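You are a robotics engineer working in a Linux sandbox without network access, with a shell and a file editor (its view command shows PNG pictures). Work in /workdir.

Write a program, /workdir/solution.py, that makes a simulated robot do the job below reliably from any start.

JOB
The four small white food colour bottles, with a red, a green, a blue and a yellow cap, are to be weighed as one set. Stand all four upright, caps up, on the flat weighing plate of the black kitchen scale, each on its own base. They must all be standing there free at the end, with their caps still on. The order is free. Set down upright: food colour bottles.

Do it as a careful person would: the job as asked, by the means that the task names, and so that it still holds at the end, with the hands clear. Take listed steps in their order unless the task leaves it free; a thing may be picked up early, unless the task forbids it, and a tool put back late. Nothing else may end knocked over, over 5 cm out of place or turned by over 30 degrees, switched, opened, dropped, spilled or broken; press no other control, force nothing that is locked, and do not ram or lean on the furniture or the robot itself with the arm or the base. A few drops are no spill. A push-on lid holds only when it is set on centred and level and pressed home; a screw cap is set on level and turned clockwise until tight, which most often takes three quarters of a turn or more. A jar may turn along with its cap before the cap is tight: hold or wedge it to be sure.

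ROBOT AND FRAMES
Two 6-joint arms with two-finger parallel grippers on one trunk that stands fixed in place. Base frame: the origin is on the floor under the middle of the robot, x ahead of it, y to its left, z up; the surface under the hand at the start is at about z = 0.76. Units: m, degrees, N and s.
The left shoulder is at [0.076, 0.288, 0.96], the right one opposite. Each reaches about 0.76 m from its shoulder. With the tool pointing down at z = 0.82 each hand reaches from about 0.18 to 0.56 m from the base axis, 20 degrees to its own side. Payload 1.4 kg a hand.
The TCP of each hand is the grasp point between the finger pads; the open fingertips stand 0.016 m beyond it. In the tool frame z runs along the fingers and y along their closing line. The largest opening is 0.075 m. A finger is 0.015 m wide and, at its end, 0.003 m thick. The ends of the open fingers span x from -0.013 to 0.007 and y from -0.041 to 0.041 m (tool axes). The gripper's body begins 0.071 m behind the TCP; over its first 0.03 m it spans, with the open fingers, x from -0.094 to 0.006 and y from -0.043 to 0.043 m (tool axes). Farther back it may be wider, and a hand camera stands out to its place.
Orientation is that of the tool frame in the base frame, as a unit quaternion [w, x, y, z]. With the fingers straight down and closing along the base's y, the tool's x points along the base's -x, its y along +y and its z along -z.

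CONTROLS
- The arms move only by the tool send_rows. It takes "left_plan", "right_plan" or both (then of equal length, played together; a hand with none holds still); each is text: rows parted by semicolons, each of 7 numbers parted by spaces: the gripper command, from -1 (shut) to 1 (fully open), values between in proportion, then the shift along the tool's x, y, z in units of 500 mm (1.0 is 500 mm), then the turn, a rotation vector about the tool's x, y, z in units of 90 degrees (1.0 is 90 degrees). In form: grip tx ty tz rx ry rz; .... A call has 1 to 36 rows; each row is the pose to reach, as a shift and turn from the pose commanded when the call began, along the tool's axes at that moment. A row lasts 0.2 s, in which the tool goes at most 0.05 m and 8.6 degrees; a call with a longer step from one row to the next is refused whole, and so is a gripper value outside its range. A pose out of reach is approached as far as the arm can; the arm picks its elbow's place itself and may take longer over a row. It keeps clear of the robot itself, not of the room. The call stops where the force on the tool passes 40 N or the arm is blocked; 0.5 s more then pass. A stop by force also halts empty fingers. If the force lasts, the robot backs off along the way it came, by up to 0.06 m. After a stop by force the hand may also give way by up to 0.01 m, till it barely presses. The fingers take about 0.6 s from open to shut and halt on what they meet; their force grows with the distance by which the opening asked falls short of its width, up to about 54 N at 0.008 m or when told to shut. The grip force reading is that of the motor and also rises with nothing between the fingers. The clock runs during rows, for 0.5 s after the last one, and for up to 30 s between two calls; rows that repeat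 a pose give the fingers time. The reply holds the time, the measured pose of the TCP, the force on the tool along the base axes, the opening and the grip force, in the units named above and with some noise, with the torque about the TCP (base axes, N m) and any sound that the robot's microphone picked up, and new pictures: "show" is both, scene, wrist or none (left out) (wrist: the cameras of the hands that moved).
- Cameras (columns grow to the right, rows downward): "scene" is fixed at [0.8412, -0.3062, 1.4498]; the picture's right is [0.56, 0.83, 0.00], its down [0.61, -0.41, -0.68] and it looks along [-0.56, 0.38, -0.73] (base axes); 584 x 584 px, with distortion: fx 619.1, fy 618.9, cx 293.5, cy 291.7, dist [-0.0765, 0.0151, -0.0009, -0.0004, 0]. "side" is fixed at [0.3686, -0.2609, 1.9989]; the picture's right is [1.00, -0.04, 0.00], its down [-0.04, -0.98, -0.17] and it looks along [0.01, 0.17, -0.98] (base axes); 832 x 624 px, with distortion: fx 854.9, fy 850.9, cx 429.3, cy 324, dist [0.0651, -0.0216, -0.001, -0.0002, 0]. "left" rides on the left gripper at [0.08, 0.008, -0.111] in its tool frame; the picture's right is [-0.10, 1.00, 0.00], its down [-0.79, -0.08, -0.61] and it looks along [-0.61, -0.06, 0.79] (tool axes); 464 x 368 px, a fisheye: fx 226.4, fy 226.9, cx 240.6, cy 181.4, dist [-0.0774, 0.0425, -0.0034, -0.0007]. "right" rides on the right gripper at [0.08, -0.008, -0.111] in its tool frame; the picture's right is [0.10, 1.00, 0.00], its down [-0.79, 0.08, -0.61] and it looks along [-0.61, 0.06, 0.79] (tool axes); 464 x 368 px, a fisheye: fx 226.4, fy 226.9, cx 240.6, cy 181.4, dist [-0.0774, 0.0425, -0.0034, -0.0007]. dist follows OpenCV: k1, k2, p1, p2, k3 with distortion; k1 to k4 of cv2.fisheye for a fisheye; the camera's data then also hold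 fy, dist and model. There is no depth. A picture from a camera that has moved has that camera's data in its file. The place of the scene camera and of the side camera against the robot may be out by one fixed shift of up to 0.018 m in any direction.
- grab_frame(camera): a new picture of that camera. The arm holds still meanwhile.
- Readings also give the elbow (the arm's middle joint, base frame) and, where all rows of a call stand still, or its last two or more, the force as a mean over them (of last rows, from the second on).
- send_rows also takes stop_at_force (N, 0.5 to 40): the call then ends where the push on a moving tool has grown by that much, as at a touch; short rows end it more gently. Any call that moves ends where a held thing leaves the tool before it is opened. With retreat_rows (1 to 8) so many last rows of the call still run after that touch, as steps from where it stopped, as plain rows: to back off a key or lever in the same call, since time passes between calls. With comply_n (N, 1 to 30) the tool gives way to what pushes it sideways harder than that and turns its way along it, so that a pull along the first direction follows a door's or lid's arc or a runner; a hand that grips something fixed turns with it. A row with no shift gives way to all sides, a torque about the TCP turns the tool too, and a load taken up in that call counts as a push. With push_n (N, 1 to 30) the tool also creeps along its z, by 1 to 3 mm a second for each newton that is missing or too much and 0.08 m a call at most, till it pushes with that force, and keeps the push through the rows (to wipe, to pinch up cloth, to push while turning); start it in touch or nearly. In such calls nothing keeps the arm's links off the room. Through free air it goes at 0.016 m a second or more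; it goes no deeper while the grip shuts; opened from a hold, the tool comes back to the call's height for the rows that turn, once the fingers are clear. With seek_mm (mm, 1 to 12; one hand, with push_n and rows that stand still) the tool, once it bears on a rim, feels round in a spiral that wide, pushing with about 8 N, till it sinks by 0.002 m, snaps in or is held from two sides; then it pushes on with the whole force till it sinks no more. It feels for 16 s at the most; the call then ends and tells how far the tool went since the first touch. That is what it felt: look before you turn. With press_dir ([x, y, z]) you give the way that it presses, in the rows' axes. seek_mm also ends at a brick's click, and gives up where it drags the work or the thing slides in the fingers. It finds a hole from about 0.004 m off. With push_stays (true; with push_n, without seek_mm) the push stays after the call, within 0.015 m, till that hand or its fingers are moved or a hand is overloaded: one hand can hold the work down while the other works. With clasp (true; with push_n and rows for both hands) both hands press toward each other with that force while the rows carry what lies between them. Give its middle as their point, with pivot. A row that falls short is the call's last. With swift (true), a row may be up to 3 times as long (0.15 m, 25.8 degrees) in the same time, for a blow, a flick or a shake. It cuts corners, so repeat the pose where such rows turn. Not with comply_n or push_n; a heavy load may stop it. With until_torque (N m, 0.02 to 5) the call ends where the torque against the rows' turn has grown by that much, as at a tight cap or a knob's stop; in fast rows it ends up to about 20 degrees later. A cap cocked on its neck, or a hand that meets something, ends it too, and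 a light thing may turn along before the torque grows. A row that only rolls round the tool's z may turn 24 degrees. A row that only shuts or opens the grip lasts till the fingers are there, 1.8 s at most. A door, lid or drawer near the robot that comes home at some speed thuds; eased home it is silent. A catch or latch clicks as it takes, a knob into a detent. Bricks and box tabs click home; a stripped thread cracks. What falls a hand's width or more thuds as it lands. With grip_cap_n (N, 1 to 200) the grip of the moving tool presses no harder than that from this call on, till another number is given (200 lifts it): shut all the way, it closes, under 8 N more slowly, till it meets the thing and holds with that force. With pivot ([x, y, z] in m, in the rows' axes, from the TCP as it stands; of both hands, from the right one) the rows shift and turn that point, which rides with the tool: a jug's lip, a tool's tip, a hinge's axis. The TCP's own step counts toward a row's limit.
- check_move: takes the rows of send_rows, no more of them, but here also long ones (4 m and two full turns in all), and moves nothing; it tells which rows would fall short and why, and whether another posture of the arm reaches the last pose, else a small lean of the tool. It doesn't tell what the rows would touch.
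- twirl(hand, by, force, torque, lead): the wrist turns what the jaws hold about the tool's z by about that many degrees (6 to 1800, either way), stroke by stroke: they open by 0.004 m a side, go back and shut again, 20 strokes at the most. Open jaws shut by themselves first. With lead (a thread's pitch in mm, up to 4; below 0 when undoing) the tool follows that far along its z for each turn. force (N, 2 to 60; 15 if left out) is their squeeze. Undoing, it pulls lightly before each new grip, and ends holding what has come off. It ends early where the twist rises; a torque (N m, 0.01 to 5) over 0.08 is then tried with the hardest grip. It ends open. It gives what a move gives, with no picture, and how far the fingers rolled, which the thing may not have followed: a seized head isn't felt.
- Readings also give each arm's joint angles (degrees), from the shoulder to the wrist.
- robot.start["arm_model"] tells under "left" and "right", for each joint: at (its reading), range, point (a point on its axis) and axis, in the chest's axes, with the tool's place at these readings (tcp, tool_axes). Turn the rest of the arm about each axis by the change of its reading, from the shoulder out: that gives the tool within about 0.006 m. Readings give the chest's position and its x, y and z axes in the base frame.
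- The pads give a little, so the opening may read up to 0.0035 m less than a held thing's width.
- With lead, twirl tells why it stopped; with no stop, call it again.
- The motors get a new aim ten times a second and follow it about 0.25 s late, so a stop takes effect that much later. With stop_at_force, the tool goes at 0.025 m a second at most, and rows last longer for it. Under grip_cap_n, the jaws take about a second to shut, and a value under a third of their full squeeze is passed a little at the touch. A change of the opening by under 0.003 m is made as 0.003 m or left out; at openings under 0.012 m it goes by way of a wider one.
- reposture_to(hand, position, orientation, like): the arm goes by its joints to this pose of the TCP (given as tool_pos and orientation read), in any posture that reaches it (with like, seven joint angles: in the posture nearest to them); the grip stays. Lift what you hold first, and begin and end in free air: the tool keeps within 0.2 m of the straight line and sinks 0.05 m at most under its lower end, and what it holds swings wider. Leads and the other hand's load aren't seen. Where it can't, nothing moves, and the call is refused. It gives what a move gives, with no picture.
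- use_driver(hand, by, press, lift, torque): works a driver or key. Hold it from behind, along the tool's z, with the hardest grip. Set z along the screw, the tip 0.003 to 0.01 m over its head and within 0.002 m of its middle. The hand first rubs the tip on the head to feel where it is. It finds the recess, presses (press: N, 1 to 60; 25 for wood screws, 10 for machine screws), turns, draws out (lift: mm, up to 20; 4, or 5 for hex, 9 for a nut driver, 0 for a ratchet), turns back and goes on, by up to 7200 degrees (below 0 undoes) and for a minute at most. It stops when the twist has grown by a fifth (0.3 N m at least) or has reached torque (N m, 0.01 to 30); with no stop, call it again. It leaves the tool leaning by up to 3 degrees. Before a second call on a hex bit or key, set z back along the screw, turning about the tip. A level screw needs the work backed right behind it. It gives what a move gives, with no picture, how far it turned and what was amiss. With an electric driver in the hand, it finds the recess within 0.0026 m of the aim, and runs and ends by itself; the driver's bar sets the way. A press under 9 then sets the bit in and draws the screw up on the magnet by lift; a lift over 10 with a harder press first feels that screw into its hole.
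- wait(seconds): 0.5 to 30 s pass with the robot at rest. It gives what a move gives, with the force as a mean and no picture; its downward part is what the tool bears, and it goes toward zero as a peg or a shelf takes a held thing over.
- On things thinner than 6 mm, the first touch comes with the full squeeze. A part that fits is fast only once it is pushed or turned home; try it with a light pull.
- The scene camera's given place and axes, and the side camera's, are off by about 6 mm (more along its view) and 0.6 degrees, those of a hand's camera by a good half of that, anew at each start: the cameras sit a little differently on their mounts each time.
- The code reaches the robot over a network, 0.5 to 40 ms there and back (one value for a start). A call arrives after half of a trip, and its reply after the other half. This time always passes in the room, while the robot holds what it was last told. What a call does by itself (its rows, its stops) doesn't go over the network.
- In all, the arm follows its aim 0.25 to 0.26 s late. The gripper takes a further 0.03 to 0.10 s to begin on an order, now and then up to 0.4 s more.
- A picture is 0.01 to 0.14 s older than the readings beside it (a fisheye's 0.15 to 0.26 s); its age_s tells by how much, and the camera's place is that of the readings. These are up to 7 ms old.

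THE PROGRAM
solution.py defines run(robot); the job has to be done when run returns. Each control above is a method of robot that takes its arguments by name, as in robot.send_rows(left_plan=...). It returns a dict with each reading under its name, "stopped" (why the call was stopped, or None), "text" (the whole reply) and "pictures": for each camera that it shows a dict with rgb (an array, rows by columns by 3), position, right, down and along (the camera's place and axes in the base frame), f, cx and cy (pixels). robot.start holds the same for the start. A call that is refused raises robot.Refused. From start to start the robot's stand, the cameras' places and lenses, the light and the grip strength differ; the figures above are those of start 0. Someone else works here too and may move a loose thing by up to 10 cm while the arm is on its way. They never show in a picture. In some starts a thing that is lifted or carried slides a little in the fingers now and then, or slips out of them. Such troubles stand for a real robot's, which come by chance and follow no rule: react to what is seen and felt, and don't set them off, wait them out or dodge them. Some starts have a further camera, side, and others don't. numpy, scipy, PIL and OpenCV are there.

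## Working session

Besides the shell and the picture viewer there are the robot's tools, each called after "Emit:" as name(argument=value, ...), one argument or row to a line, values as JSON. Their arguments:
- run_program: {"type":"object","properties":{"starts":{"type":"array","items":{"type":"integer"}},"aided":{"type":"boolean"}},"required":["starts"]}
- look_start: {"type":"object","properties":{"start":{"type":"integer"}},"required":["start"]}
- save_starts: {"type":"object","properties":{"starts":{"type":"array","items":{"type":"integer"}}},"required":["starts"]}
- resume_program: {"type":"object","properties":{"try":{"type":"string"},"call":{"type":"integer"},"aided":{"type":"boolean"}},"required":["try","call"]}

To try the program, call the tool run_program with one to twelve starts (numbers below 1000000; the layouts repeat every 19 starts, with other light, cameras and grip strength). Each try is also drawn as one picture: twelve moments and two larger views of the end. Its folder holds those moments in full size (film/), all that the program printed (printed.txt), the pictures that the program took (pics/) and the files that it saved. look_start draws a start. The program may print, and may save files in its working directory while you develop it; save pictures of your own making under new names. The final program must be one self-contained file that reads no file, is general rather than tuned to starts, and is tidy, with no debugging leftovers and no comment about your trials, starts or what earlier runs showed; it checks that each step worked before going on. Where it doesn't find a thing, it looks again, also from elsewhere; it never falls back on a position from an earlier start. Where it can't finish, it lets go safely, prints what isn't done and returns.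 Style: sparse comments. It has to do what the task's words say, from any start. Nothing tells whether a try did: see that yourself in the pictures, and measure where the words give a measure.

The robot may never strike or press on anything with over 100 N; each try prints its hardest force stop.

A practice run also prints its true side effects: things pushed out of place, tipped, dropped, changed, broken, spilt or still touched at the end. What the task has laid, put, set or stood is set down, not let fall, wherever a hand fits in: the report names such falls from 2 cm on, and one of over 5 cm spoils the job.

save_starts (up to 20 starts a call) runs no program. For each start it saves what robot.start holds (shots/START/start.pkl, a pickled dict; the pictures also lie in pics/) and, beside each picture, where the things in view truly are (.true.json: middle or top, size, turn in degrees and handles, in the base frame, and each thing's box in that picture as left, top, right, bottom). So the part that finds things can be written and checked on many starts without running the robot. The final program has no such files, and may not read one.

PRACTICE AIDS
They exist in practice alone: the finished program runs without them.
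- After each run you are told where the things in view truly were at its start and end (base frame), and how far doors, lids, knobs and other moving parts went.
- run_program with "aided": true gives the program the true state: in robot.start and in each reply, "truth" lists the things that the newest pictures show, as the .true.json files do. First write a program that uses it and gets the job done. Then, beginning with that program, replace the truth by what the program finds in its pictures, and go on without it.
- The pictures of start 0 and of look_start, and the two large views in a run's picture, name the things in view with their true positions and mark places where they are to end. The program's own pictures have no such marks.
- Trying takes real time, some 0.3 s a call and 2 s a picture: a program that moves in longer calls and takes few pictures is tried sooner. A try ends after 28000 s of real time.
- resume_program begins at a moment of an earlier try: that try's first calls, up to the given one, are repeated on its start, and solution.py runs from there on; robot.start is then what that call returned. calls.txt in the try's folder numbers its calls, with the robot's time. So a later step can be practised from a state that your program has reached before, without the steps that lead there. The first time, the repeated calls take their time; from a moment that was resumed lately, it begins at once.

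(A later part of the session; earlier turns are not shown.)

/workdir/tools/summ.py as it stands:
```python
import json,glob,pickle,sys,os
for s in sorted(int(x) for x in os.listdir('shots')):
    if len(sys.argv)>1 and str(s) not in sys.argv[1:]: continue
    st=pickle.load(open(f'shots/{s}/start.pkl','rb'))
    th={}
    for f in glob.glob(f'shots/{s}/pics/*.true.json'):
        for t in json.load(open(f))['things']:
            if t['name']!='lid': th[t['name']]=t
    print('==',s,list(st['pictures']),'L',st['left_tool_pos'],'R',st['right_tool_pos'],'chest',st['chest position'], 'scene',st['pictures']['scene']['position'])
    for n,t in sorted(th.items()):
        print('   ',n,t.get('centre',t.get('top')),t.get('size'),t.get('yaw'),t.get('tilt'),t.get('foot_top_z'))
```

View /workdir/view/all_scene.png

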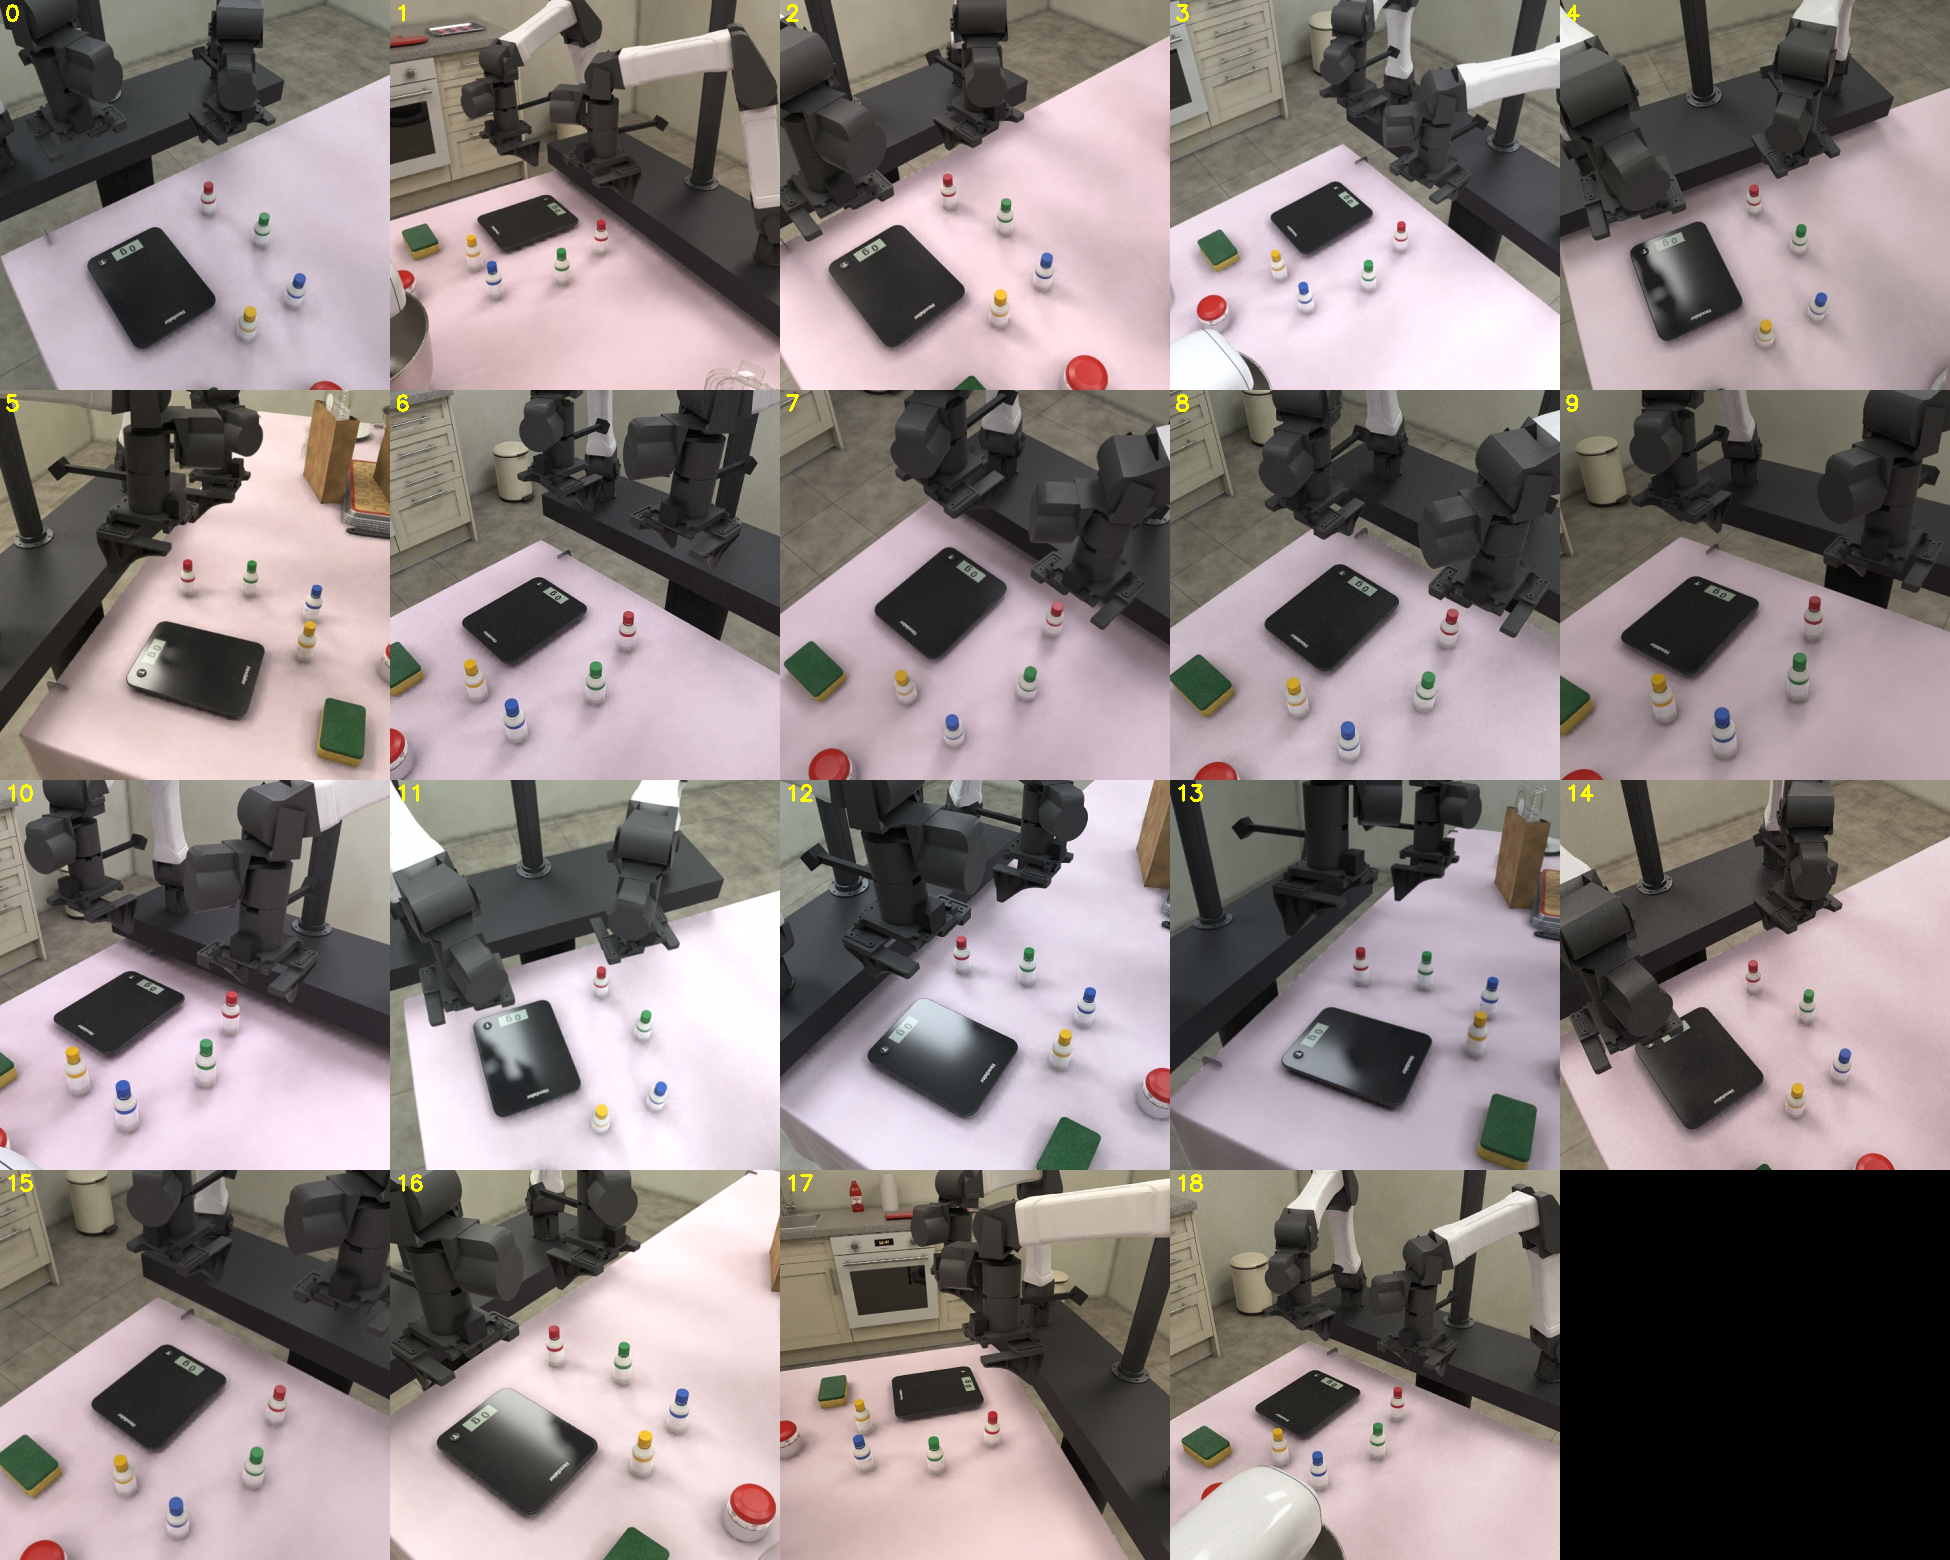

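View /workdir/view/all_side.png

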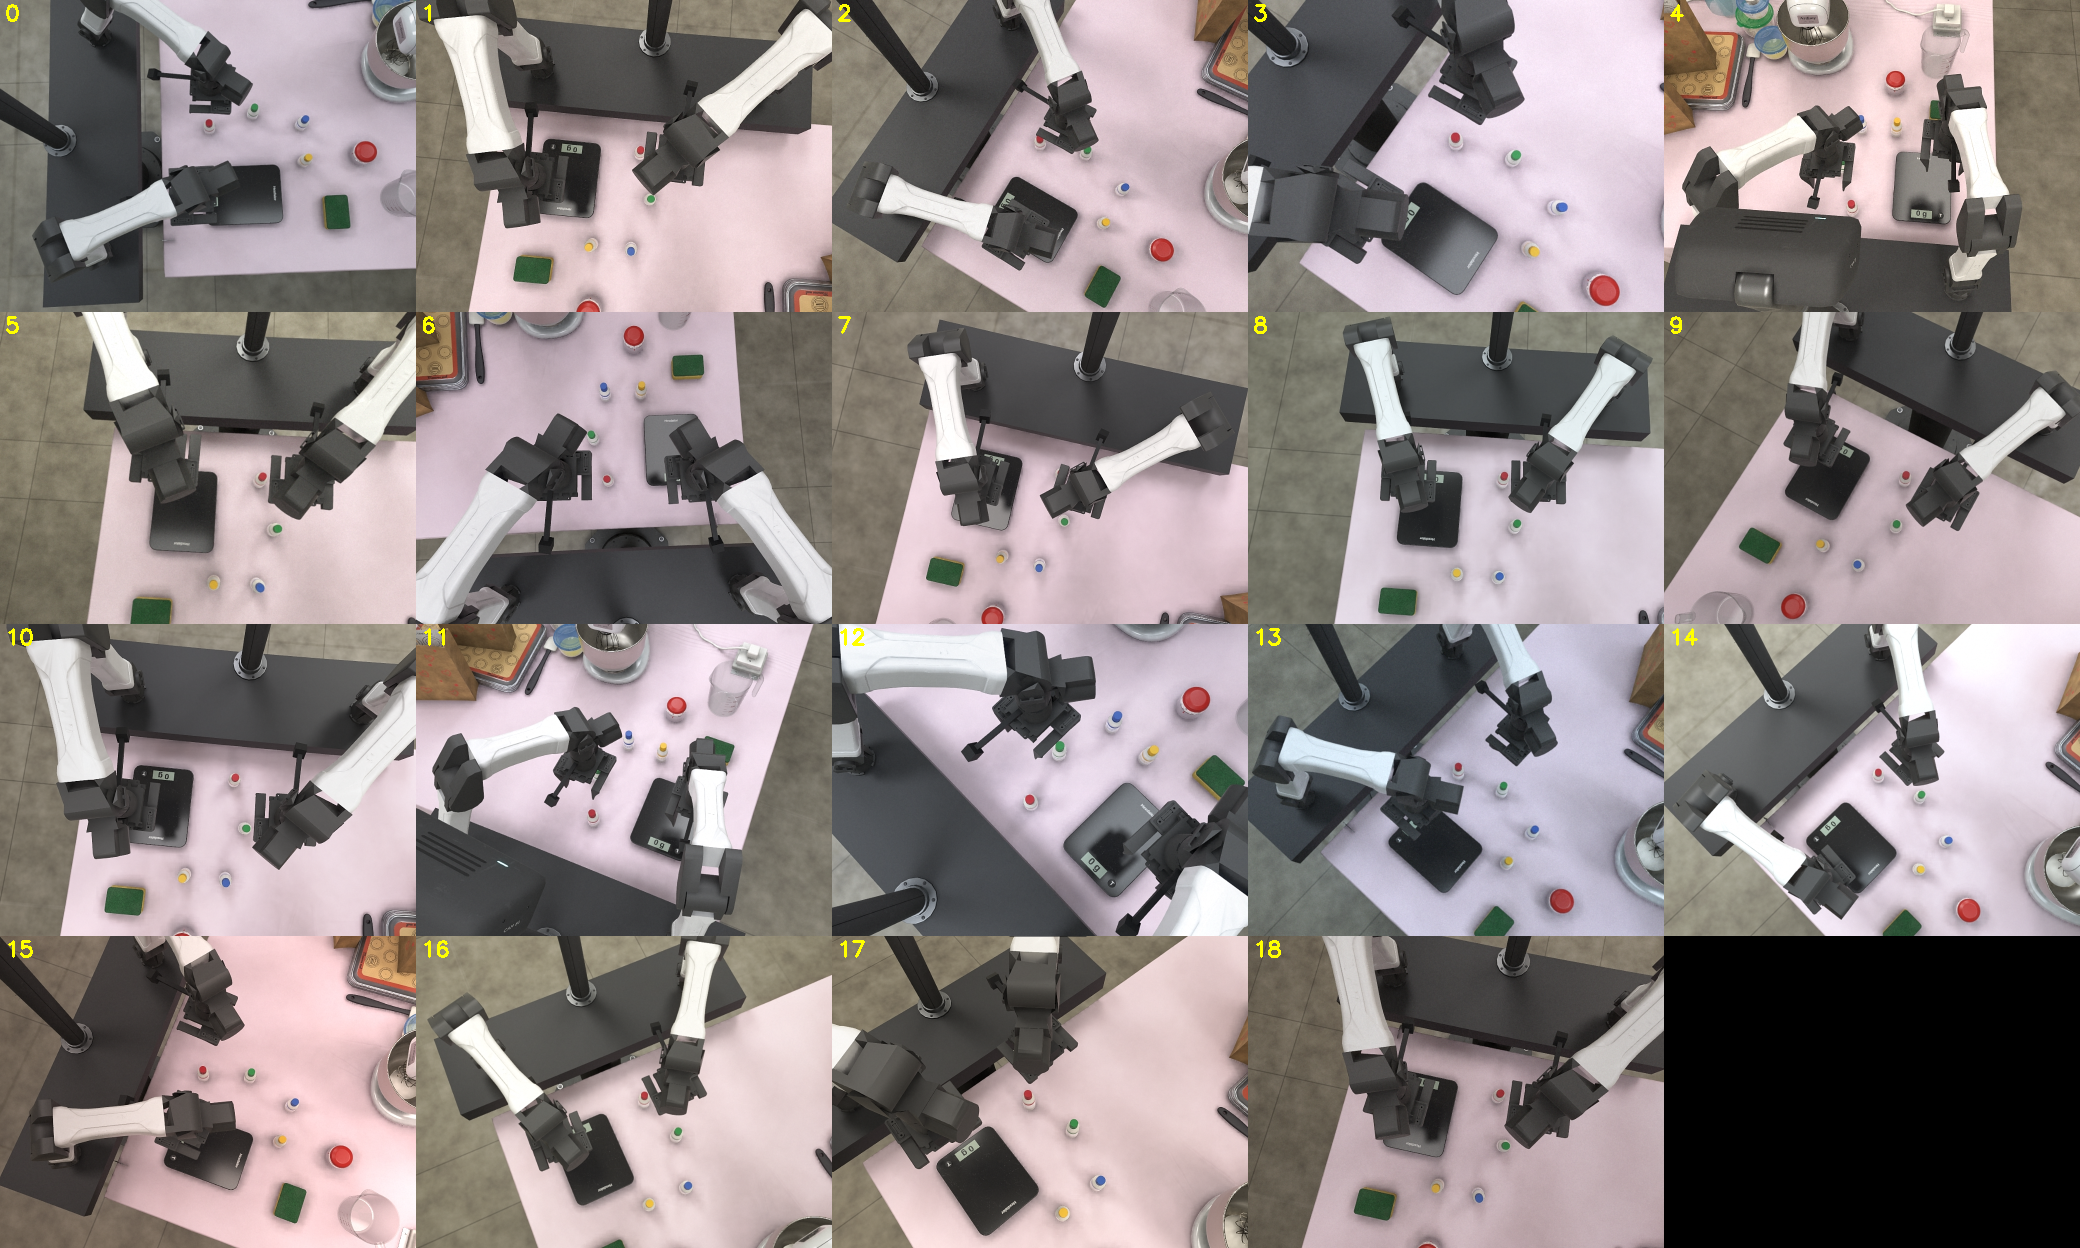

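```bash
cd /workdir; python3 - <<'E'
import cv2,numpy as np,json
rows=[]
for s in (9,10,13,16):
    im=cv2.imread(f'shots/{s}/pics/000_scene.png')
    th=json.load(open(f'shots/{s}/pics/000_scene.true.json'))['things']
    for t in th:
        if 'bottle' in t['name'] and 'box' in t:
            l,tp,r,b=t['box'];cx=(l+r)//2;cy=(tp+b)//2-8
            c=cv2.getRectSubPix(im,(56,90),(cx,cy))
            rows.append(cv2.resize(c,None,fx=4,fy=4,interpolation=cv2.INTER_CUBIC))
cv2.imwrite('view/a.png',np.vstack([np.hstack(rows[:8]),np.hstack(rows[8:16])]))
a=cv2.imread('shots/13/pics/000_scene.png')[:330,40:500]; b=cv2.imread('shots/9/pics/000_right.png')
cv2.imwrite('view/b.png',np.hstack([cv2.resize(a,(1026,736),interpolation=cv2.INTER_CUBIC),cv2.resize(b,None,fx=2,fy=2,interpolation=cv2.INTER_CUBIC)]))
E
```

```text
(no output)
```

View /workdir/view/a.png

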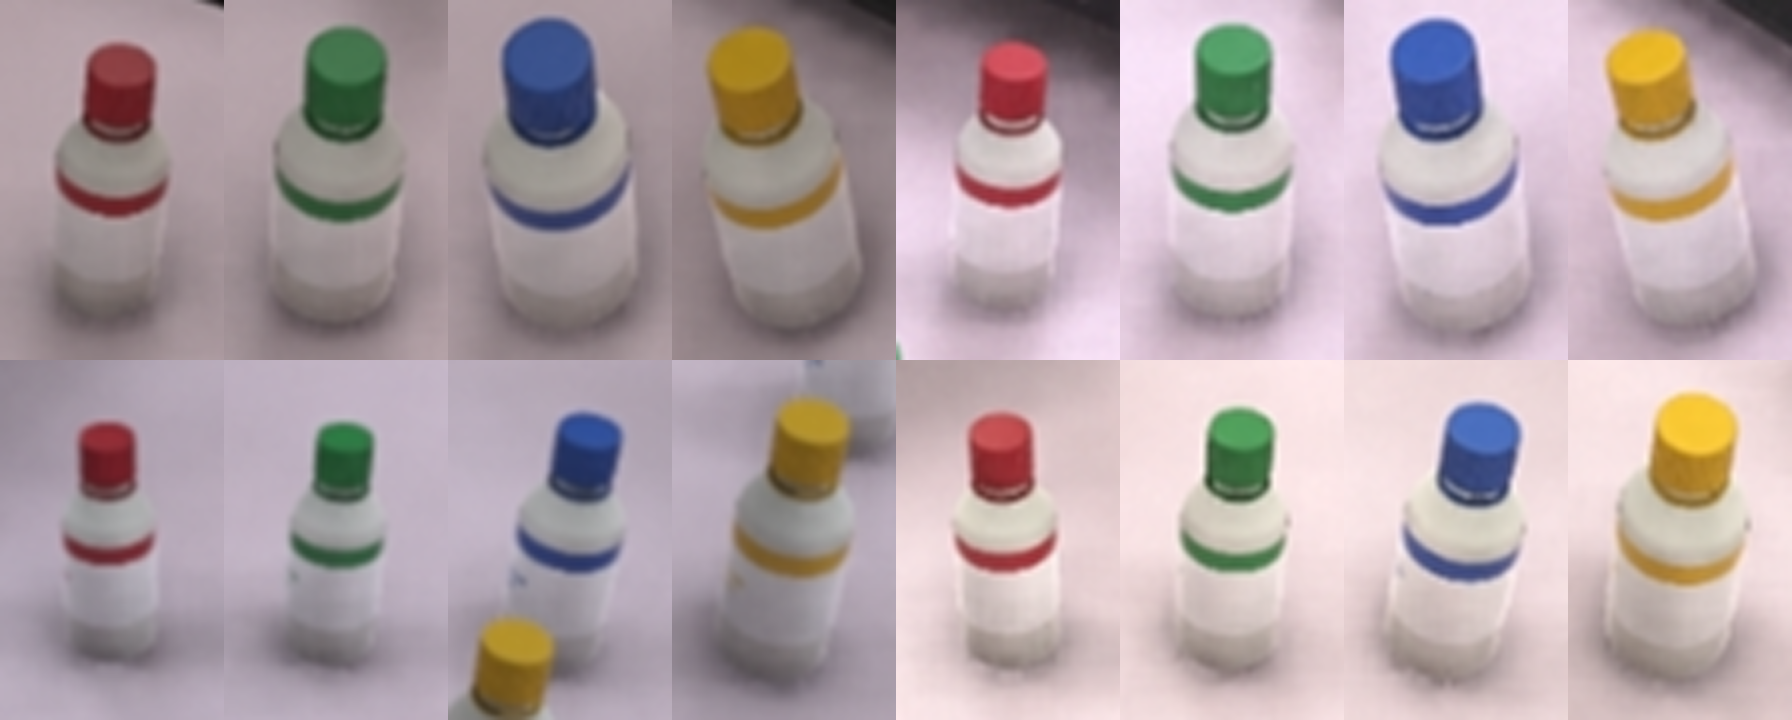

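View /workdir/view/b.png

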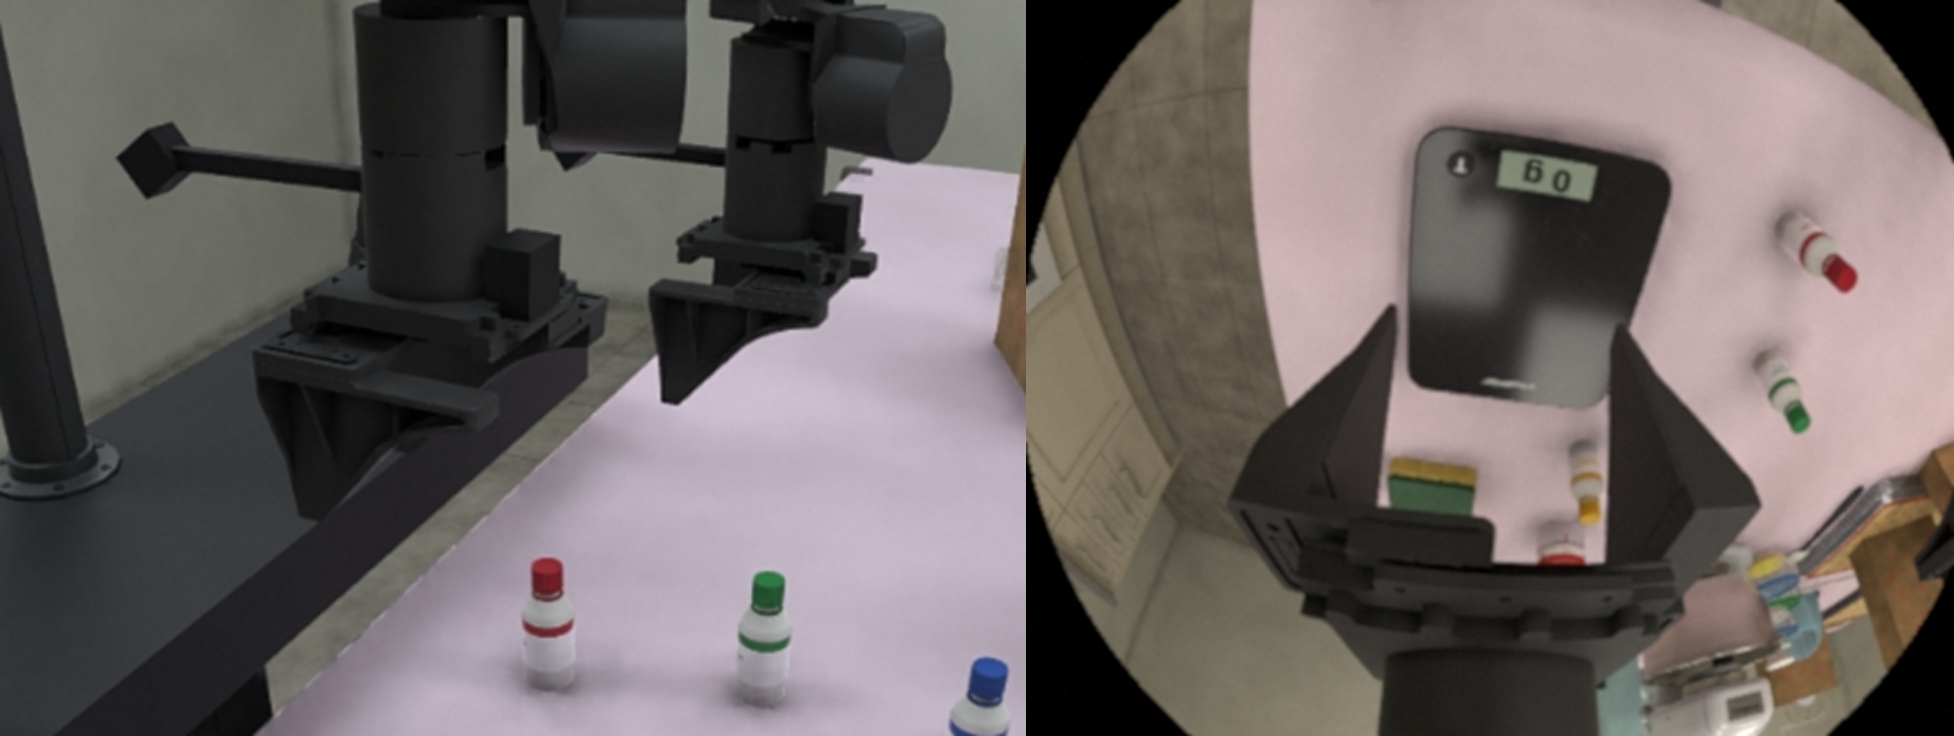

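Emit:
save_starts(
  starts=[19,20,21,22,23,24,25,26,27,28,29,30,31,32,33,34,35,36,37,38],
)

```text
shots/19: start.pkl, pics/000_scene.true.json, pics/000_right.true.json, pics/000_left.true.json, pics/000_side.true.json
shots/20: start.pkl, pics/000_scene.true.json, pics/000_right.true.json, pics/000_left.true.json, pics/000_side.true.json
shots/21: start.pkl, pics/000_scene.true.json, pics/000_right.true.json, pics/000_left.true.json, pics/000_side.true.json
shots/22: start.pkl, pics/000_scene.true.json, pics/000_right.true.json, pics/000_left.true.json, pics/000_side.true.json
shots/23: start.pkl, pics/000_scene.true.json, pics/000_right.true.json, pics/000_left.true.json, pics/000_side.true.json
shots/24: start.pkl, pics/000_scene.true.json, pics/000_right.true.json, pics/000_left.true.json, pics/000_side.true.json
shots/25: start.pkl, pics/000_scene.true.json, pics/000_right.true.json, pics/000_left.true.json, pics/000_side.true.json
shots/26: start.pkl, pics/000_scene.true.json, pics/000_right.true.json, pics/000_left.true.json, pics/000_side.true.json
shots/27: start.pkl, pics/000_scene.true.json, pics/000_right.true.json, pics/000_left.true.json, pics/000_side.true.json
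shots/28: start.pkl, pics/000_scene.true.json, pics/000_right.true.json, pics/000_left.true.json, pics/000_side.true.json
shots/29: start.pkl, pics/000_scene.true.json, pics/000_right.true.json, pics/000_left.true.json, pics/000_side.true.json
shots/30: start.pkl, pics/000_scene.true.json, pics/000_right.true.json, pics/000_left.true.json, pics/000_side.true.json
shots/31: start.pkl, pics/000_scene.true.json, pics/000_right.true.json, pics/000_left.true.json, pics/000_side.true.json
shots/32: start.pkl, pics/000_scene.true.json, pics/000_right.true.json, pics/000_left.true.json, pics/000_side.true.json
shots/33: start.pkl, pics/000_scene.true.json, pics/000_right.true.json, pics/000_left.true.json, pics/000_side.true.json
shots/34: start.pkl, pics/000_scene.true.json, pics/000_right.true.json, pics/000_left.true.json, pics/000_side.true.json
shots/35: start.pkl, pics/000_scene.true.json, pics/000_right.true.json, pics/000_left.true.json, pics/000_side.true.json
shots/36: start.pkl, pics/000_scene.true.json, pics/000_right.true.json, pics/000_left.true.json, pics/000_side.true.json
shots/37: start.pkl, pics/000_scene.true.json, pics/000_right.true.json, pics/000_left.true.json, pics/000_side.true.json
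shots/38: start.pkl, pics/000_scene.true.json, pics/000_right.true.json, pics/000_left.true.json, pics/000_side.true.json
```

```bash
cd /workdir; python3 tools/summ.py $(seq 19 38) | grep -E "==|red food|kitchen scale \[" | sed -e 's/chest \[[^]]*\]//' -e 's/\[0.032, 0.032, 0.083\]//' -e 's/\[0.17, 0.22, 0.018\]//' | paste - - - | cut -c1-260 | sed -e "s/'scene', 'right', 'left'//" -e 's/food colour bottle//' | head -30
python3 - <<'E'
import pickle,numpy as np
np.set_printoptions(precision=4,suppress=True,linewidth=200)
for s in (0,1,5,20):
    st=pickle.load(open(f'shots/{s}/start.pkl','rb'))
    for h in ('left','right'):
        m=st['arm_model'][h]; P=np.array(m['point']);A=np.array(m['axis']);q=np.array(m['at'])
        T=np.array(m['tool_axes']);tcp=np.array(m['tcp'])
        # wrist point
        M=np.array([A[5],-A[6]]).T; t=np.linalg.lstsq(M,P[6]-P[5],rcond=None)[0]; W=P[5]+t[0]*A[5]
        print(s,h,'l1',np.linalg.norm(P[3]-P[1]).round(4),'l2',np.linalg.norm(P[4]-P[3]).round(4),'W-P4',np.linalg.norm(W-P[4]).round(4),'tcp-W in tool',T@(tcp-W),T.T@(tcp-W),'off',(A[1]@(W-P[0])).round(4))
        p=st['pictures'][h]
        from scipy.spatial.transform import Rotation as Ro
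        o=st[h+'_orientation'];R=Ro.from_quat(o[1:]+o[:1]).as_matrix()
        print('    cam',R.T@(p['position']-st[h+'_tool_pos']),R.T@p['along'],R.T@p['right'],p['f'],p['cx'],p['cy'],p['dist'])
E
```

```text
== 19 [, 'side'] L [0.3641, 0.1549, 0.9481] R [0.3318, -0.213, 0.9475]  scene [ 0.7904 -0.2599  1.4834]	    kitchen scale [0.45, -0.16, 0.769]  -90.0 0 [0.76, 0.778]	    red  [0.36, 0.04, 0.801]  -90.0 0 [0.76, 0.843]
== 20 [, 'side'] L [0.2624, 0.0746, 0.9975] R [0.3049, -0.2516, 0.9678]  scene [0.6998 0.3007 1.3884]	    kitchen scale [0.35, -0.21, 0.769]  -90.0 0 [0.76, 0.778]	    red  [0.26, -0.01, 0.801]  -90.0 0 [0.76, 0.843]
== 21 [, 'side'] L [0.3641, 0.1488, 0.9476] R [0.3309, -0.2136, 0.9778]  scene [ 0.7158 -0.4964  1.3432]	    kitchen scale [0.4, -0.16, 0.769]  -90.0 0 [0.76, 0.778]	    red  [0.31, 0.04, 0.801]  -90.0 0 [0.76, 0.843]
== 22 [, 'side'] L [0.3194, 0.0919, 0.9485] R [0.3468, -0.1877, 0.9474]  scene [0.9114 0.2861 1.2908]	    kitchen scale [0.45, -0.16, 0.769]  -90.0 0 [0.76, 0.778]	    red  [0.36, 0.04, 0.801]  -90.0 0 [0.76, 0.843]
== 23 [, 'side'] L [0.2686, 0.0533, 0.9477] R [0.3847, -0.2509, 0.9475]  scene [0.7094 0.1769 1.467 ]	    kitchen scale [0.35, -0.21, 0.769]  -90.0 0 [0.76, 0.778]	    red  [0.26, -0.01, 0.801]  -90.0 0 [0.76, 0.843]
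== 24 [, 'side'] L [0.311, 0.1174, 0.9471] R [0.3028, -0.142, 1.0067]  scene [ 0.5945 -0.5913  1.3608]	    kitchen scale [0.4, -0.16, 0.769]  -90.0 0 [0.76, 0.778]	    red  [0.31, 0.04, 0.801]  -90.0 0 [0.76, 0.843]
== 25 [, 'side'] L [0.3615, 0.1584, 0.948] R [0.3364, -0.2062, 0.9474]  scene [ 0.6886 -0.5854  1.2908]	    kitchen scale [0.45, -0.16, 0.769]  -90.0 0 [0.76, 0.778]	    red  [0.36, 0.04, 0.801]  -90.0 0 [0.76, 0.843]
== 26 [, 'side'] L [0.266, 0.0616, 0.972] R [0.3457, -0.3046, 0.9873]  scene [ 0.7361 -0.3405  1.4882]	    kitchen scale [0.35, -0.21, 0.769]  -90.0 0 [0.76, 0.778]	    red  [0.26, -0.01, 0.801]  -90.0 0 [0.76, 0.843]
== 27 [, 'side'] L [0.3654, 0.149, 0.9483] R [0.2863, -0.1726, 0.9947]  scene [ 0.7121 -0.4309  1.404 ]	    kitchen scale [0.4, -0.16, 0.769]  -90.0 0 [0.76, 0.778]	    red  [0.31, 0.04, 0.801]  -90.0 0 [0.76, 0.843]
== 28 [, 'side'] L [0.257, 0.0959, 1.0095] R [0.2952, -0.1554, 0.9785]  scene [0.325  0.5677 1.2962]	    kitchen scale [0.45, -0.16, 0.769]  -90.0 0 [0.76, 0.778]	    red  [0.36, 0.04, 0.801]  -90.0 0 [0.76, 0.843]
== 29 [, 'side'] L [0.2724, 0.0257, 0.9484] R [0.3625, -0.2632, 0.9476]  scene [ 0.7856 -0.3638  1.425 ]	    kitchen scale [0.35, -0.21, 0.769]  -90.0 0 [0.76, 0.778]	    red  [0.26, -0.01, 0.801]  -90.0 0 [0.76, 0.843
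== 30 [, 'side'] L [0.2651, 0.0684, 1.0115] R [0.3055, -0.1372, 1.0003]  scene [0.8067 0.2954 1.3544]	    kitchen scale [0.4, -0.16, 0.769]  -90.0 0 [0.76, 0.778]	    red  [0.31, 0.04, 0.801]  -90.0 0 [0.76, 0.843]
== 31 [, 'side'] L [0.2724, 0.0245, 0.9482] R [0.2766, -0.1875, 1.0218]  scene [ 0.6839 -0.4602  1.4602]	    kitchen scale [0.35, -0.21, 0.769]  -90.0 0 [0.76, 0.778]	    red  [0.26, -0.01, 0.801]  -90.0 0 [0.76, 0.843
== 32 [, 'side'] L [0.3171, 0.106, 0.9479] R [0.297, -0.1544, 0.9762]  scene [ 0.6244 -0.5357  1.4098]	    kitchen scale [0.4, -0.16, 0.769]  -90.0 0 [0.76, 0.778]	    red  [0.31, 0.04, 0.801]  -90.0 0 [0.76, 0.843]
== 33 [, 'side'] L [0.2563, 0.0912, 0.9981] R [0.2969, -0.1535, 0.9693]  scene [0.5436 0.3953 1.4595]	    kitchen scale [0.4, -0.16, 0.769]  -90.0 0 [0.76, 0.778]	    red  [0.31, 0.04, 0.801]  -90.0 0 [0.76, 0.843]
== 34 [, 'side'] L [0.3251, 0.0786, 0.9503] R [0.3359, -0.2091, 0.9477]  scene [ 0.9651 -0.1208  1.2944]	    kitchen scale [0.4, -0.16, 0.769]  -90.0 0 [0.76, 0.778]	    red  [0.31, 0.04, 0.801]  -90.0 0 [0.76, 0.843]
== 35 [, 'side'] L [0.3114, 0.1226, 0.9475] R [0.3319, -0.2144, 0.9471]  scene [ 0.8639 -0.2727  1.3771]	    kitchen scale [0.4, -0.16, 0.769]  -90.0 0 [0.76, 0.778]	    red  [0.31, 0.04, 0.801]  -90.0 0 [0.76, 0.843]
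== 36 [, 'side'] L [0.2608, 0.0842, 0.9939] R [0.3532, -0.1776, 0.9476]  scene [ 0.9382 -0.1177  1.3384]	    kitchen scale [0.4, -0.16, 0.769]  -90.0 0 [0.76, 0.778]	    red  [0.31, 0.04, 0.801]  -90.0 0 [0.76, 0.843]
== 37 [, 'side'] L [0.2643, 0.072, 1.0007] R [0.3397, -0.1994, 0.9474]  scene [0.7275 0.1659 1.5025]	    kitchen scale [0.4, -0.16, 0.769]  -90.0 0 [0.76, 0.778]	    red  [0.31, 0.04, 0.801]  -90.0 0 [0.76, 0.843]
== 38 [, 'side'] L [0.3224, 0.0836, 0.9486] R [0.361, -0.1566, 0.9473]  scene [ 1.0242 -0.6182  1.607 ]	    kitchen scale [0.45, -0.16, 0.769]  -90.0 0 [0.76, 0.778]	    red  [0.36, 0.04, 0.801]  -90.0 0 [0.76, 0.843]
0 left l1 0.264 l2 0.2522 W-P4 0.074 tcp-W in tool [0.044  0.     0.1663] [0.0417 0.     0.1669] off -0.0
    cam [ 0.0807  0.0083 -0.1115] [-0.6085 -0.059   0.7914] [-0.0987  0.9951 -0.0016] 226.4 240.6 181.4 [-0.0774  0.0425 -0.0034 -0.0007]
0 right l1 0.264 l2 0.2522 W-P4 0.074 tcp-W in tool [ 0.044  -0.0001  0.1663] [ 0.0444 -0.0001  0.1662] off 0.0
    cam [ 0.0806 -0.008  -0.1118] [-0.6102  0.0611  0.7899] [ 0.0966  0.9953 -0.0023] 226.4 240.6 181.4 [-0.0774  0.0425 -0.0034 -0.0007]
1 left l1 0.264 l2 0.2522 W-P4 0.0739 tcp-W in tool [0.044  0.     0.1663] [0.043  0.     0.1666] off 0.0
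    cam [ 0.0796  0.0075 -0.1115] [-0.6093 -0.0593  0.7908] [-0.0962  0.9954  0.0005] 226.4 240.6 181.4 [-0.0774  0.0425 -0.0034 -0.0007]
1 right l1 0.264 l2 0.2522 W-P4 0.0741 tcp-W in tool [ 0.0441 -0.      0.1662] [ 0.0409 -0.0001  0.1671] off 0.0
    cam [ 0.0807 -0.0083 -0.1118] [-0.6111  0.0602  0.7893] [0.0991 0.995  0.0007] 226.4 240.6 181.4 [-0.0774  0.0425 -0.0034 -0.0007]
5 left l1 0.264 l2 0.2522 W-P4 0.0739 tcp-W in tool [0.044  0.     0.1663] [0.046  0.     0.1658] off -0.0
    cam [ 0.081   0.0082 -0.111 ] [-0.6091 -0.0591  0.7909] [-0.0979  0.9952 -0.001 ] 226.4 240.6 181.4 [-0.0774  0.0425 -0.0034 -0.0007]
5 right l1 0.264 l2 0.2522 W-P4 0.074 tcp-W in tool [ 0.044  -0.0001  0.1663] [ 0.0415 -0.0001  0.167 ] off 0.0
    cam [ 0.0805 -0.0078 -0.1116] [-0.6108  0.0599  0.7896] [ 0.0976  0.9953 -0.0001] 226.4 240.6 181.4 [-0.0774  0.0425 -0.0034 -0.0007]
20 left l1 0.264 l2 0.2523 W-P4 0.0741 tcp-W in tool [0.044  0.0001 0.1663] [0.0432 0.0001 0.1665] off -0.0
    cam [ 0.0796  0.0074 -0.1112] [-0.6091 -0.0582  0.791 ] [-0.0955  0.9954 -0.0003] 226.4 240.6 181.4 [-0.0774  0.0425 -0.0034 -0.0007]
20 right l1 0.264 l2 0.2522 W-P4 0.0739 tcp-W in tool [ 0.0441 -0.      0.1664] [ 0.0408 -0.      0.1672] off -0.0
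    cam [ 0.0804 -0.0078 -0.1119] [-0.6085  0.0628  0.7912] [ 0.0994  0.995  -0.0025] 226.4 240.6 181.4 [-0.0774  0.0425 -0.0034 -0.0007]
```

```bash
cd /workdir; cat > tools/explib.py <<'E'
import pickle
import numpy as np
from scipy.spatial.transform import Rotation as Rot
np.set_printoptions(precision=4, suppress=True, linewidth=200)
LOG=[]
def tool_frame(az, tilt):
    u=np.array([np.cos(az),np.sin(az),0]); y=np.array([-u[1],u[0],0])
    z=u*np.sin(tilt)+np.array([0,0,-np.cos(tilt)])
    return np.column_stack([np.cross(y,z),y,z])
class Hand:
    def __init__(s,robot,side):
        s.robot=robot;s.side=side;s.grip=1.0;s.read(robot.start);s.cp,s.cR=s.p.copy(),s.R.copy()
        s.base=np.array([0.06,0.3 if side=='left' else -0.3,0.96])
    def read(s,r,tag=''):
        s.r=r;s.p=np.array(r[s.side+'_tool_pos']);o=list(r[s.side+'_orientation']);s.R=Rot.from_quat(o[1:]+o[:1]).as_matrix()
        LOG.append((tag,r))
    def go(s,p=None,R=None,grip=None,speed=0.03,turn=6,hold=1,tag='',**kw):
        p=s.cp if p is None else np.array(p);R=s.cR if R is None else R
        if grip is not None: s.grip=grip
        t=s.cR.T@(p-s.cp);w=Rot.from_matrix(s.cR.T@R).as_rotvec(degrees=True)
        n=max(1,int(np.ceil(max(np.linalg.norm(t)/speed,np.linalg.norm(w)/turn))))
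        rows=[[s.grip,*(t*k/0.5),*(w*k/90)] for k in list(np.arange(1,n+1)/n)+[1]*hold]
        r=s.robot.send_rows(**{s.side+'_plan':'; '.join(' '.join('%.5f'%v for v in row) for row in rows)},**kw)
        s.cp,s.cR=p,R;s.read(r,tag);s.show(tag);return r
    def show(s,tag):
        r=s.r
        print(f"{tag:10s} t={r['clock']:.1f} p={s.p} err={(s.p-s.cp)*1000} rot={Rot.from_matrix(s.R@s.cR.T).as_rotvec(degrees=True).round(1)} F={r[s.side+'_contact_force']} w={r[s.side+'_width']} g={r[s.side+'_gripper_force']} q={r[s.side+'_joint angles']} stop={r['stopped']}")
    def snap(s,cam=None,tag=''):
        r=s.robot.grab_frame(camera=cam or s.side);LOG.append((tag,r));return r
def dump():
    pickle.dump(LOG,open('log.pkl','wb'))
E
cat > tools/exp1.py <<'E'
def run(robot):
    th={t['name']:t for t in robot.start['truth']} if isinstance(robot.start['truth'],list) else {t['name']:t for t in robot.start['truth']['things']}
    L=Hand(robot,'left');H=Hand(robot,'right')
    L.go([0.30,0.36,1.0],tag='park')
    pan=np.array(th['kitchen scale pan']['top'])
    try:
      for col,slot,tilt in (('yellow',(0.033,-0.033),45),('red',(-0.033,0.033),20)):
        b=np.array(th[col+' food colour bottle']['centre']);b[2]=0.80
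        az=np.arctan2(b[1]+0.3,b[0]-0.06);R=tool_frame(az,np.radians(tilt))
        H.go(b-0.08*R[:,2]+[0,0,0.07],R,tag='pre',show='wrist')
        r=H.snap(tag='pre')
        if col=='yellow': print(r.keys(),r['text'])
        H.go(b-0.05*R[:,2]+[0,0,0.02],tag='pre2');H.snap(tag='pre2')
        H.go(H.cp+(b-0.05*R[:,2]+[0,0,0.02]-H.p),tag='corr')
        H.go(H.cp+(b-H.p),speed=0.015,tag='at');H.snap(tag='at');H.snap('side',tag='at');H.snap('scene',tag='at')
        r=H.go(grip=-1,hold=4,tag='shut',grip_cap_n=25);H.snap(tag='shut')
        if col=='yellow': print(r['text'])
        H.go(H.cp+[0,0,0.12 if col=='red' else 0.06],tag='lift');H.snap(tag='lift')
        t=pan+[slot[0],slot[1],0.04]
        az=np.arctan2(t[1]+0.3,t[0]-0.06);R=tool_frame(az,np.radians(tilt))
        H.go(t+[0,0,0.10 if col=='red' else 0.04],R,tag='over');H.snap(tag='over')
        H.go(t+[0,0,0.02],tag='low');H.snap(tag='low')
        for i in range(8):
            r=H.go(H.cp-[0,0,0.004],tag='down',hold=2)
        print(r['text'])
        H.snap(tag='down');H.snap('scene',tag='down')
        H.go(H.cp+[0,0,0.004],tag='ease')
        H.go(grip=0.5,hold=3,tag='open');H.snap(tag='open')
        H.go(H.cp-0.03*R[:,2]+[0,0,0.04],tag='out');H.go(H.cp+[0,0,0.08],grip=1,tag='up');H.snap(tag='up')
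      H.go([0.2,-0.4,1.0],tag='park');H.snap('scene',tag='end');H.snap('side',tag='end')
    finally:
      dump()
E
cat tools/explib.py tools/exp1.py > solution.py
```

```text
(no output)
```

Emit:
run_program(
  starts=[0],
  aided=true,
)

```text
start 0: the program ran to its end; ended at 67 s after 70 calls; force stops 0; side effects: none; picture: runs/003_start0/film.png
truly, at the start (base frame, m): red food colour bottle middle [0.36, 0.04, 0.801], turned -90.0 degrees; kitchen scale pan top [0.468, -0.16, 0.778], turned -90.0 degrees; green food colour bottle middle [0.49, 0.08, 0.801], turned -90.0 degrees; blue food colour bottle middle [0.63, 0.04, 0.801], turned -90.0 degrees; yellow food colour bottle middle [0.63, -0.07, 0.801], turned -90.0 degrees; lid middle [0.36, 0.04, 0.838], turned -90.0 degrees; lid middle [0.49, 0.08, 0.838], turned -90.0 degrees; kitchen scale tare button middle [0.364, -0.215, 0.779], slid to -0.0 (shut 0.0, open 0.002); kitchen scale middle [0.45, -0.16, 0.769], turned -90.0 degrees; lid middle [0.63, 0.04, 0.838], turned -90.0 degrees; lid middle [0.63, -0.07, 0.838], turned -90.0 degrees
truly, at the end (base frame, m): red food colour bottle middle [0.441, -0.125, 0.819], turned -109.0 degrees; kitchen scale pan top [0.468, -0.16, 0.778], turned -90.0 degrees; green food colour bottle middle [0.49, 0.08, 0.801], turned -90.0 degrees; blue food colour bottle middle [0.63, 0.04, 0.801], turned -90.0 degrees; yellow food colour bottle middle [0.505, -0.192, 0.819], turned -97.0 degrees; kitchen scale tare button middle [0.364, -0.215, 0.779], slid to -0.0 (shut 0.0, open 0.002); lid middle [0.49, 0.08, 0.838], turned -90.0 degrees; lid middle [0.441, -0.125, 0.856], turned -109.0 degrees; lid middle [0.505, -0.192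, 0.856], turned -97.0 degrees; kitchen scale middle [0.45, -0.16, 0.769], turned -90.0 degrees; clamshell lid middle [0.584, 0.675, 1.026], turned to 180.0 degrees (shut 0.0, open 180.0); paper gift bag middle [0.59, 0.681, 0.894]
truly, parts that move: kitchen scale tare button slides from 0 (shut) to 2 (open) mm: -0 at the start, -0 to -0 on the way, -0 at the end; clamshell lid turns from 0 (shut) to 180 (open) degrees: 180 at the start, 180 to 180 on the way, 180 at the end; dial turns from 0 (shut) to 355 (open) degrees: 0 at the start, 0 to 0 on the way, 0 at the end
, 26.9, 90.2, 0.2] stop=None
down       t=54.6 p=[ 0.4362 -0.1265  0.8221] err=[1.2 0.5 4.1] rot=[ 0.  -0.5 -0.3] F=[-0.1, -0.8, 1.3] w=0.0305 g=24.8 q=[24.8, 30.2, 0.0, 103.4, 26.0, 90.2, 0.2] stop=None
down       t=55.7 p=[ 0.4358 -0.127   0.8184] err=[0.8 0.  4.4] rot=[-0.  -0.4 -0.3] F=[1.1, 0.1, 1.1] w=0.0305 g=24.8 q=[24.8, 30.5, 0.0, 103.8, 25.2, 90.2, 0.2] stop=None
down       t=56.9 p=[ 0.4367 -0.1265  0.815 ] err=[1.7 0.5 5. ] rot=[ 0.  -0.5 -0.3] F=[0.7, -0.1, 3.3] w=0.0305 g=25.0 q=[24.8, 31.0, 0.0, 103.9, 24.6, 90.2, 0.2] stop=None
down       t=58.0 p=[ 0.4383 -0.1259  0.8149] err=[3.3 1.1 8.9] rot=[ 0.2 -0.9 -0.3] F=[0.5, 0.3, 5.3] w=0.0305 g=24.7 q=[24.8, 31.1, 0.0, 104.0, 23.9, 90.2, 0.2] stop=None
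clock: 58.0
left_tool_pos: [0.3007, 0.3614, 0.999]
left_orientation: [0.003, -0.003, 1.0, 0.005]
left_contact_force: [-0.8, 0.8, -0.3]
left_mean force: [-0.47, -0.12, -0.52]
left_wrist_torque: [0.03, -0.03, 0.06]
left_width: 0.075
left_gripper_force: 0.1
left_joint angles: [-11.9, 3.8, 0.0, 96.3, 79.4, 90.5, -11.7]
left_elbow: [0.0969, 0.3079, 1.2231]
right_tool_pos: [0.4383, -0.1259, 0.8149]
right_orientation: [0.178, -0.209, 0.961, 0.037]
right_contact_force: [0.5, 0.3, 5.3]
right_mean force: [0.54, 0.7, 4.39]
right_wrist_torque: [-0.1, 0.09, -0.03]
right_width: 0.0305
right_gripper_force: 24.7
right_joint angles: [24.8, 31.1, 0.0, 104.0, 23.9, 90.2, 0.2]
right_elbow: [0.2019, -0.234, 1.1862]
right joints allow a turn about the tool's z of: [120.0, -120.0]
chest position: [-0.0001, 0.0, 0.9601]
chest axes: [[1.0, 0.0, 0.0001], [0.0, 1.0, 0.0], [-0.0001, 0.0, 1.0]]
ease       t=59.1 p=[ 0.4384 -0.1259  0.8151] err=[3.4 1.1 5.1] rot=[ 0.2 -0.9 -0.3] F=[0.3, 1.4, 2.5] w=0.0305 g=24.7 q=[24.8, 31.0, 0.0, 104.0, 24.0, 90.2, 0.2] stop=None
open       t=60.6 p=[ 0.4379 -0.1262  0.8147] err=[2.9 0.8 4.7] rot=[ 0.2 -0.9 -0.4] F=[1.2, 1.3, 1.5] w=0.0563 g=0.1 q=[24.8, 31.0, 0.0, 104.1, 24.0, 90.2, 0.2] stop=None
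out        t=62.0 p=[ 0.4233 -0.1333  0.8713] err=[-2.3831 -2.0018 -6.8908] rot=[-0.3  0.5 -0.2] F=[-2.6, -0.7, -1.7] w=0.0563 g=0.1 q=[24.7, 23.6, 0.0, 100.9, 36.1, 90.2, 0.1] stop=None
up         t=63.4 p=[ 0.425  -0.1332  0.9508] err=[-0.6831 -1.9018 -7.3908] rot=[-0.6  0.9 -0.2] F=[-1.1, -0.8, -2.0] w=0.075 g=0.1 q=[24.6, 20.6, 0.0, 86.5, 53.9, 90.2, 0.0] stop=None
park       t=66.6 p=[ 0.199  -0.4009  0.9972] err=[-1.  -0.9 -2.8] rot=[-0.2  0.4 -0.4] F=[-0.2, 1.7, -2.7] w=0.075 g=0.1 q=[-40.2, -25.6, 0.0, 119.4, 77.6, 72.5, -63.3] stop=None
```

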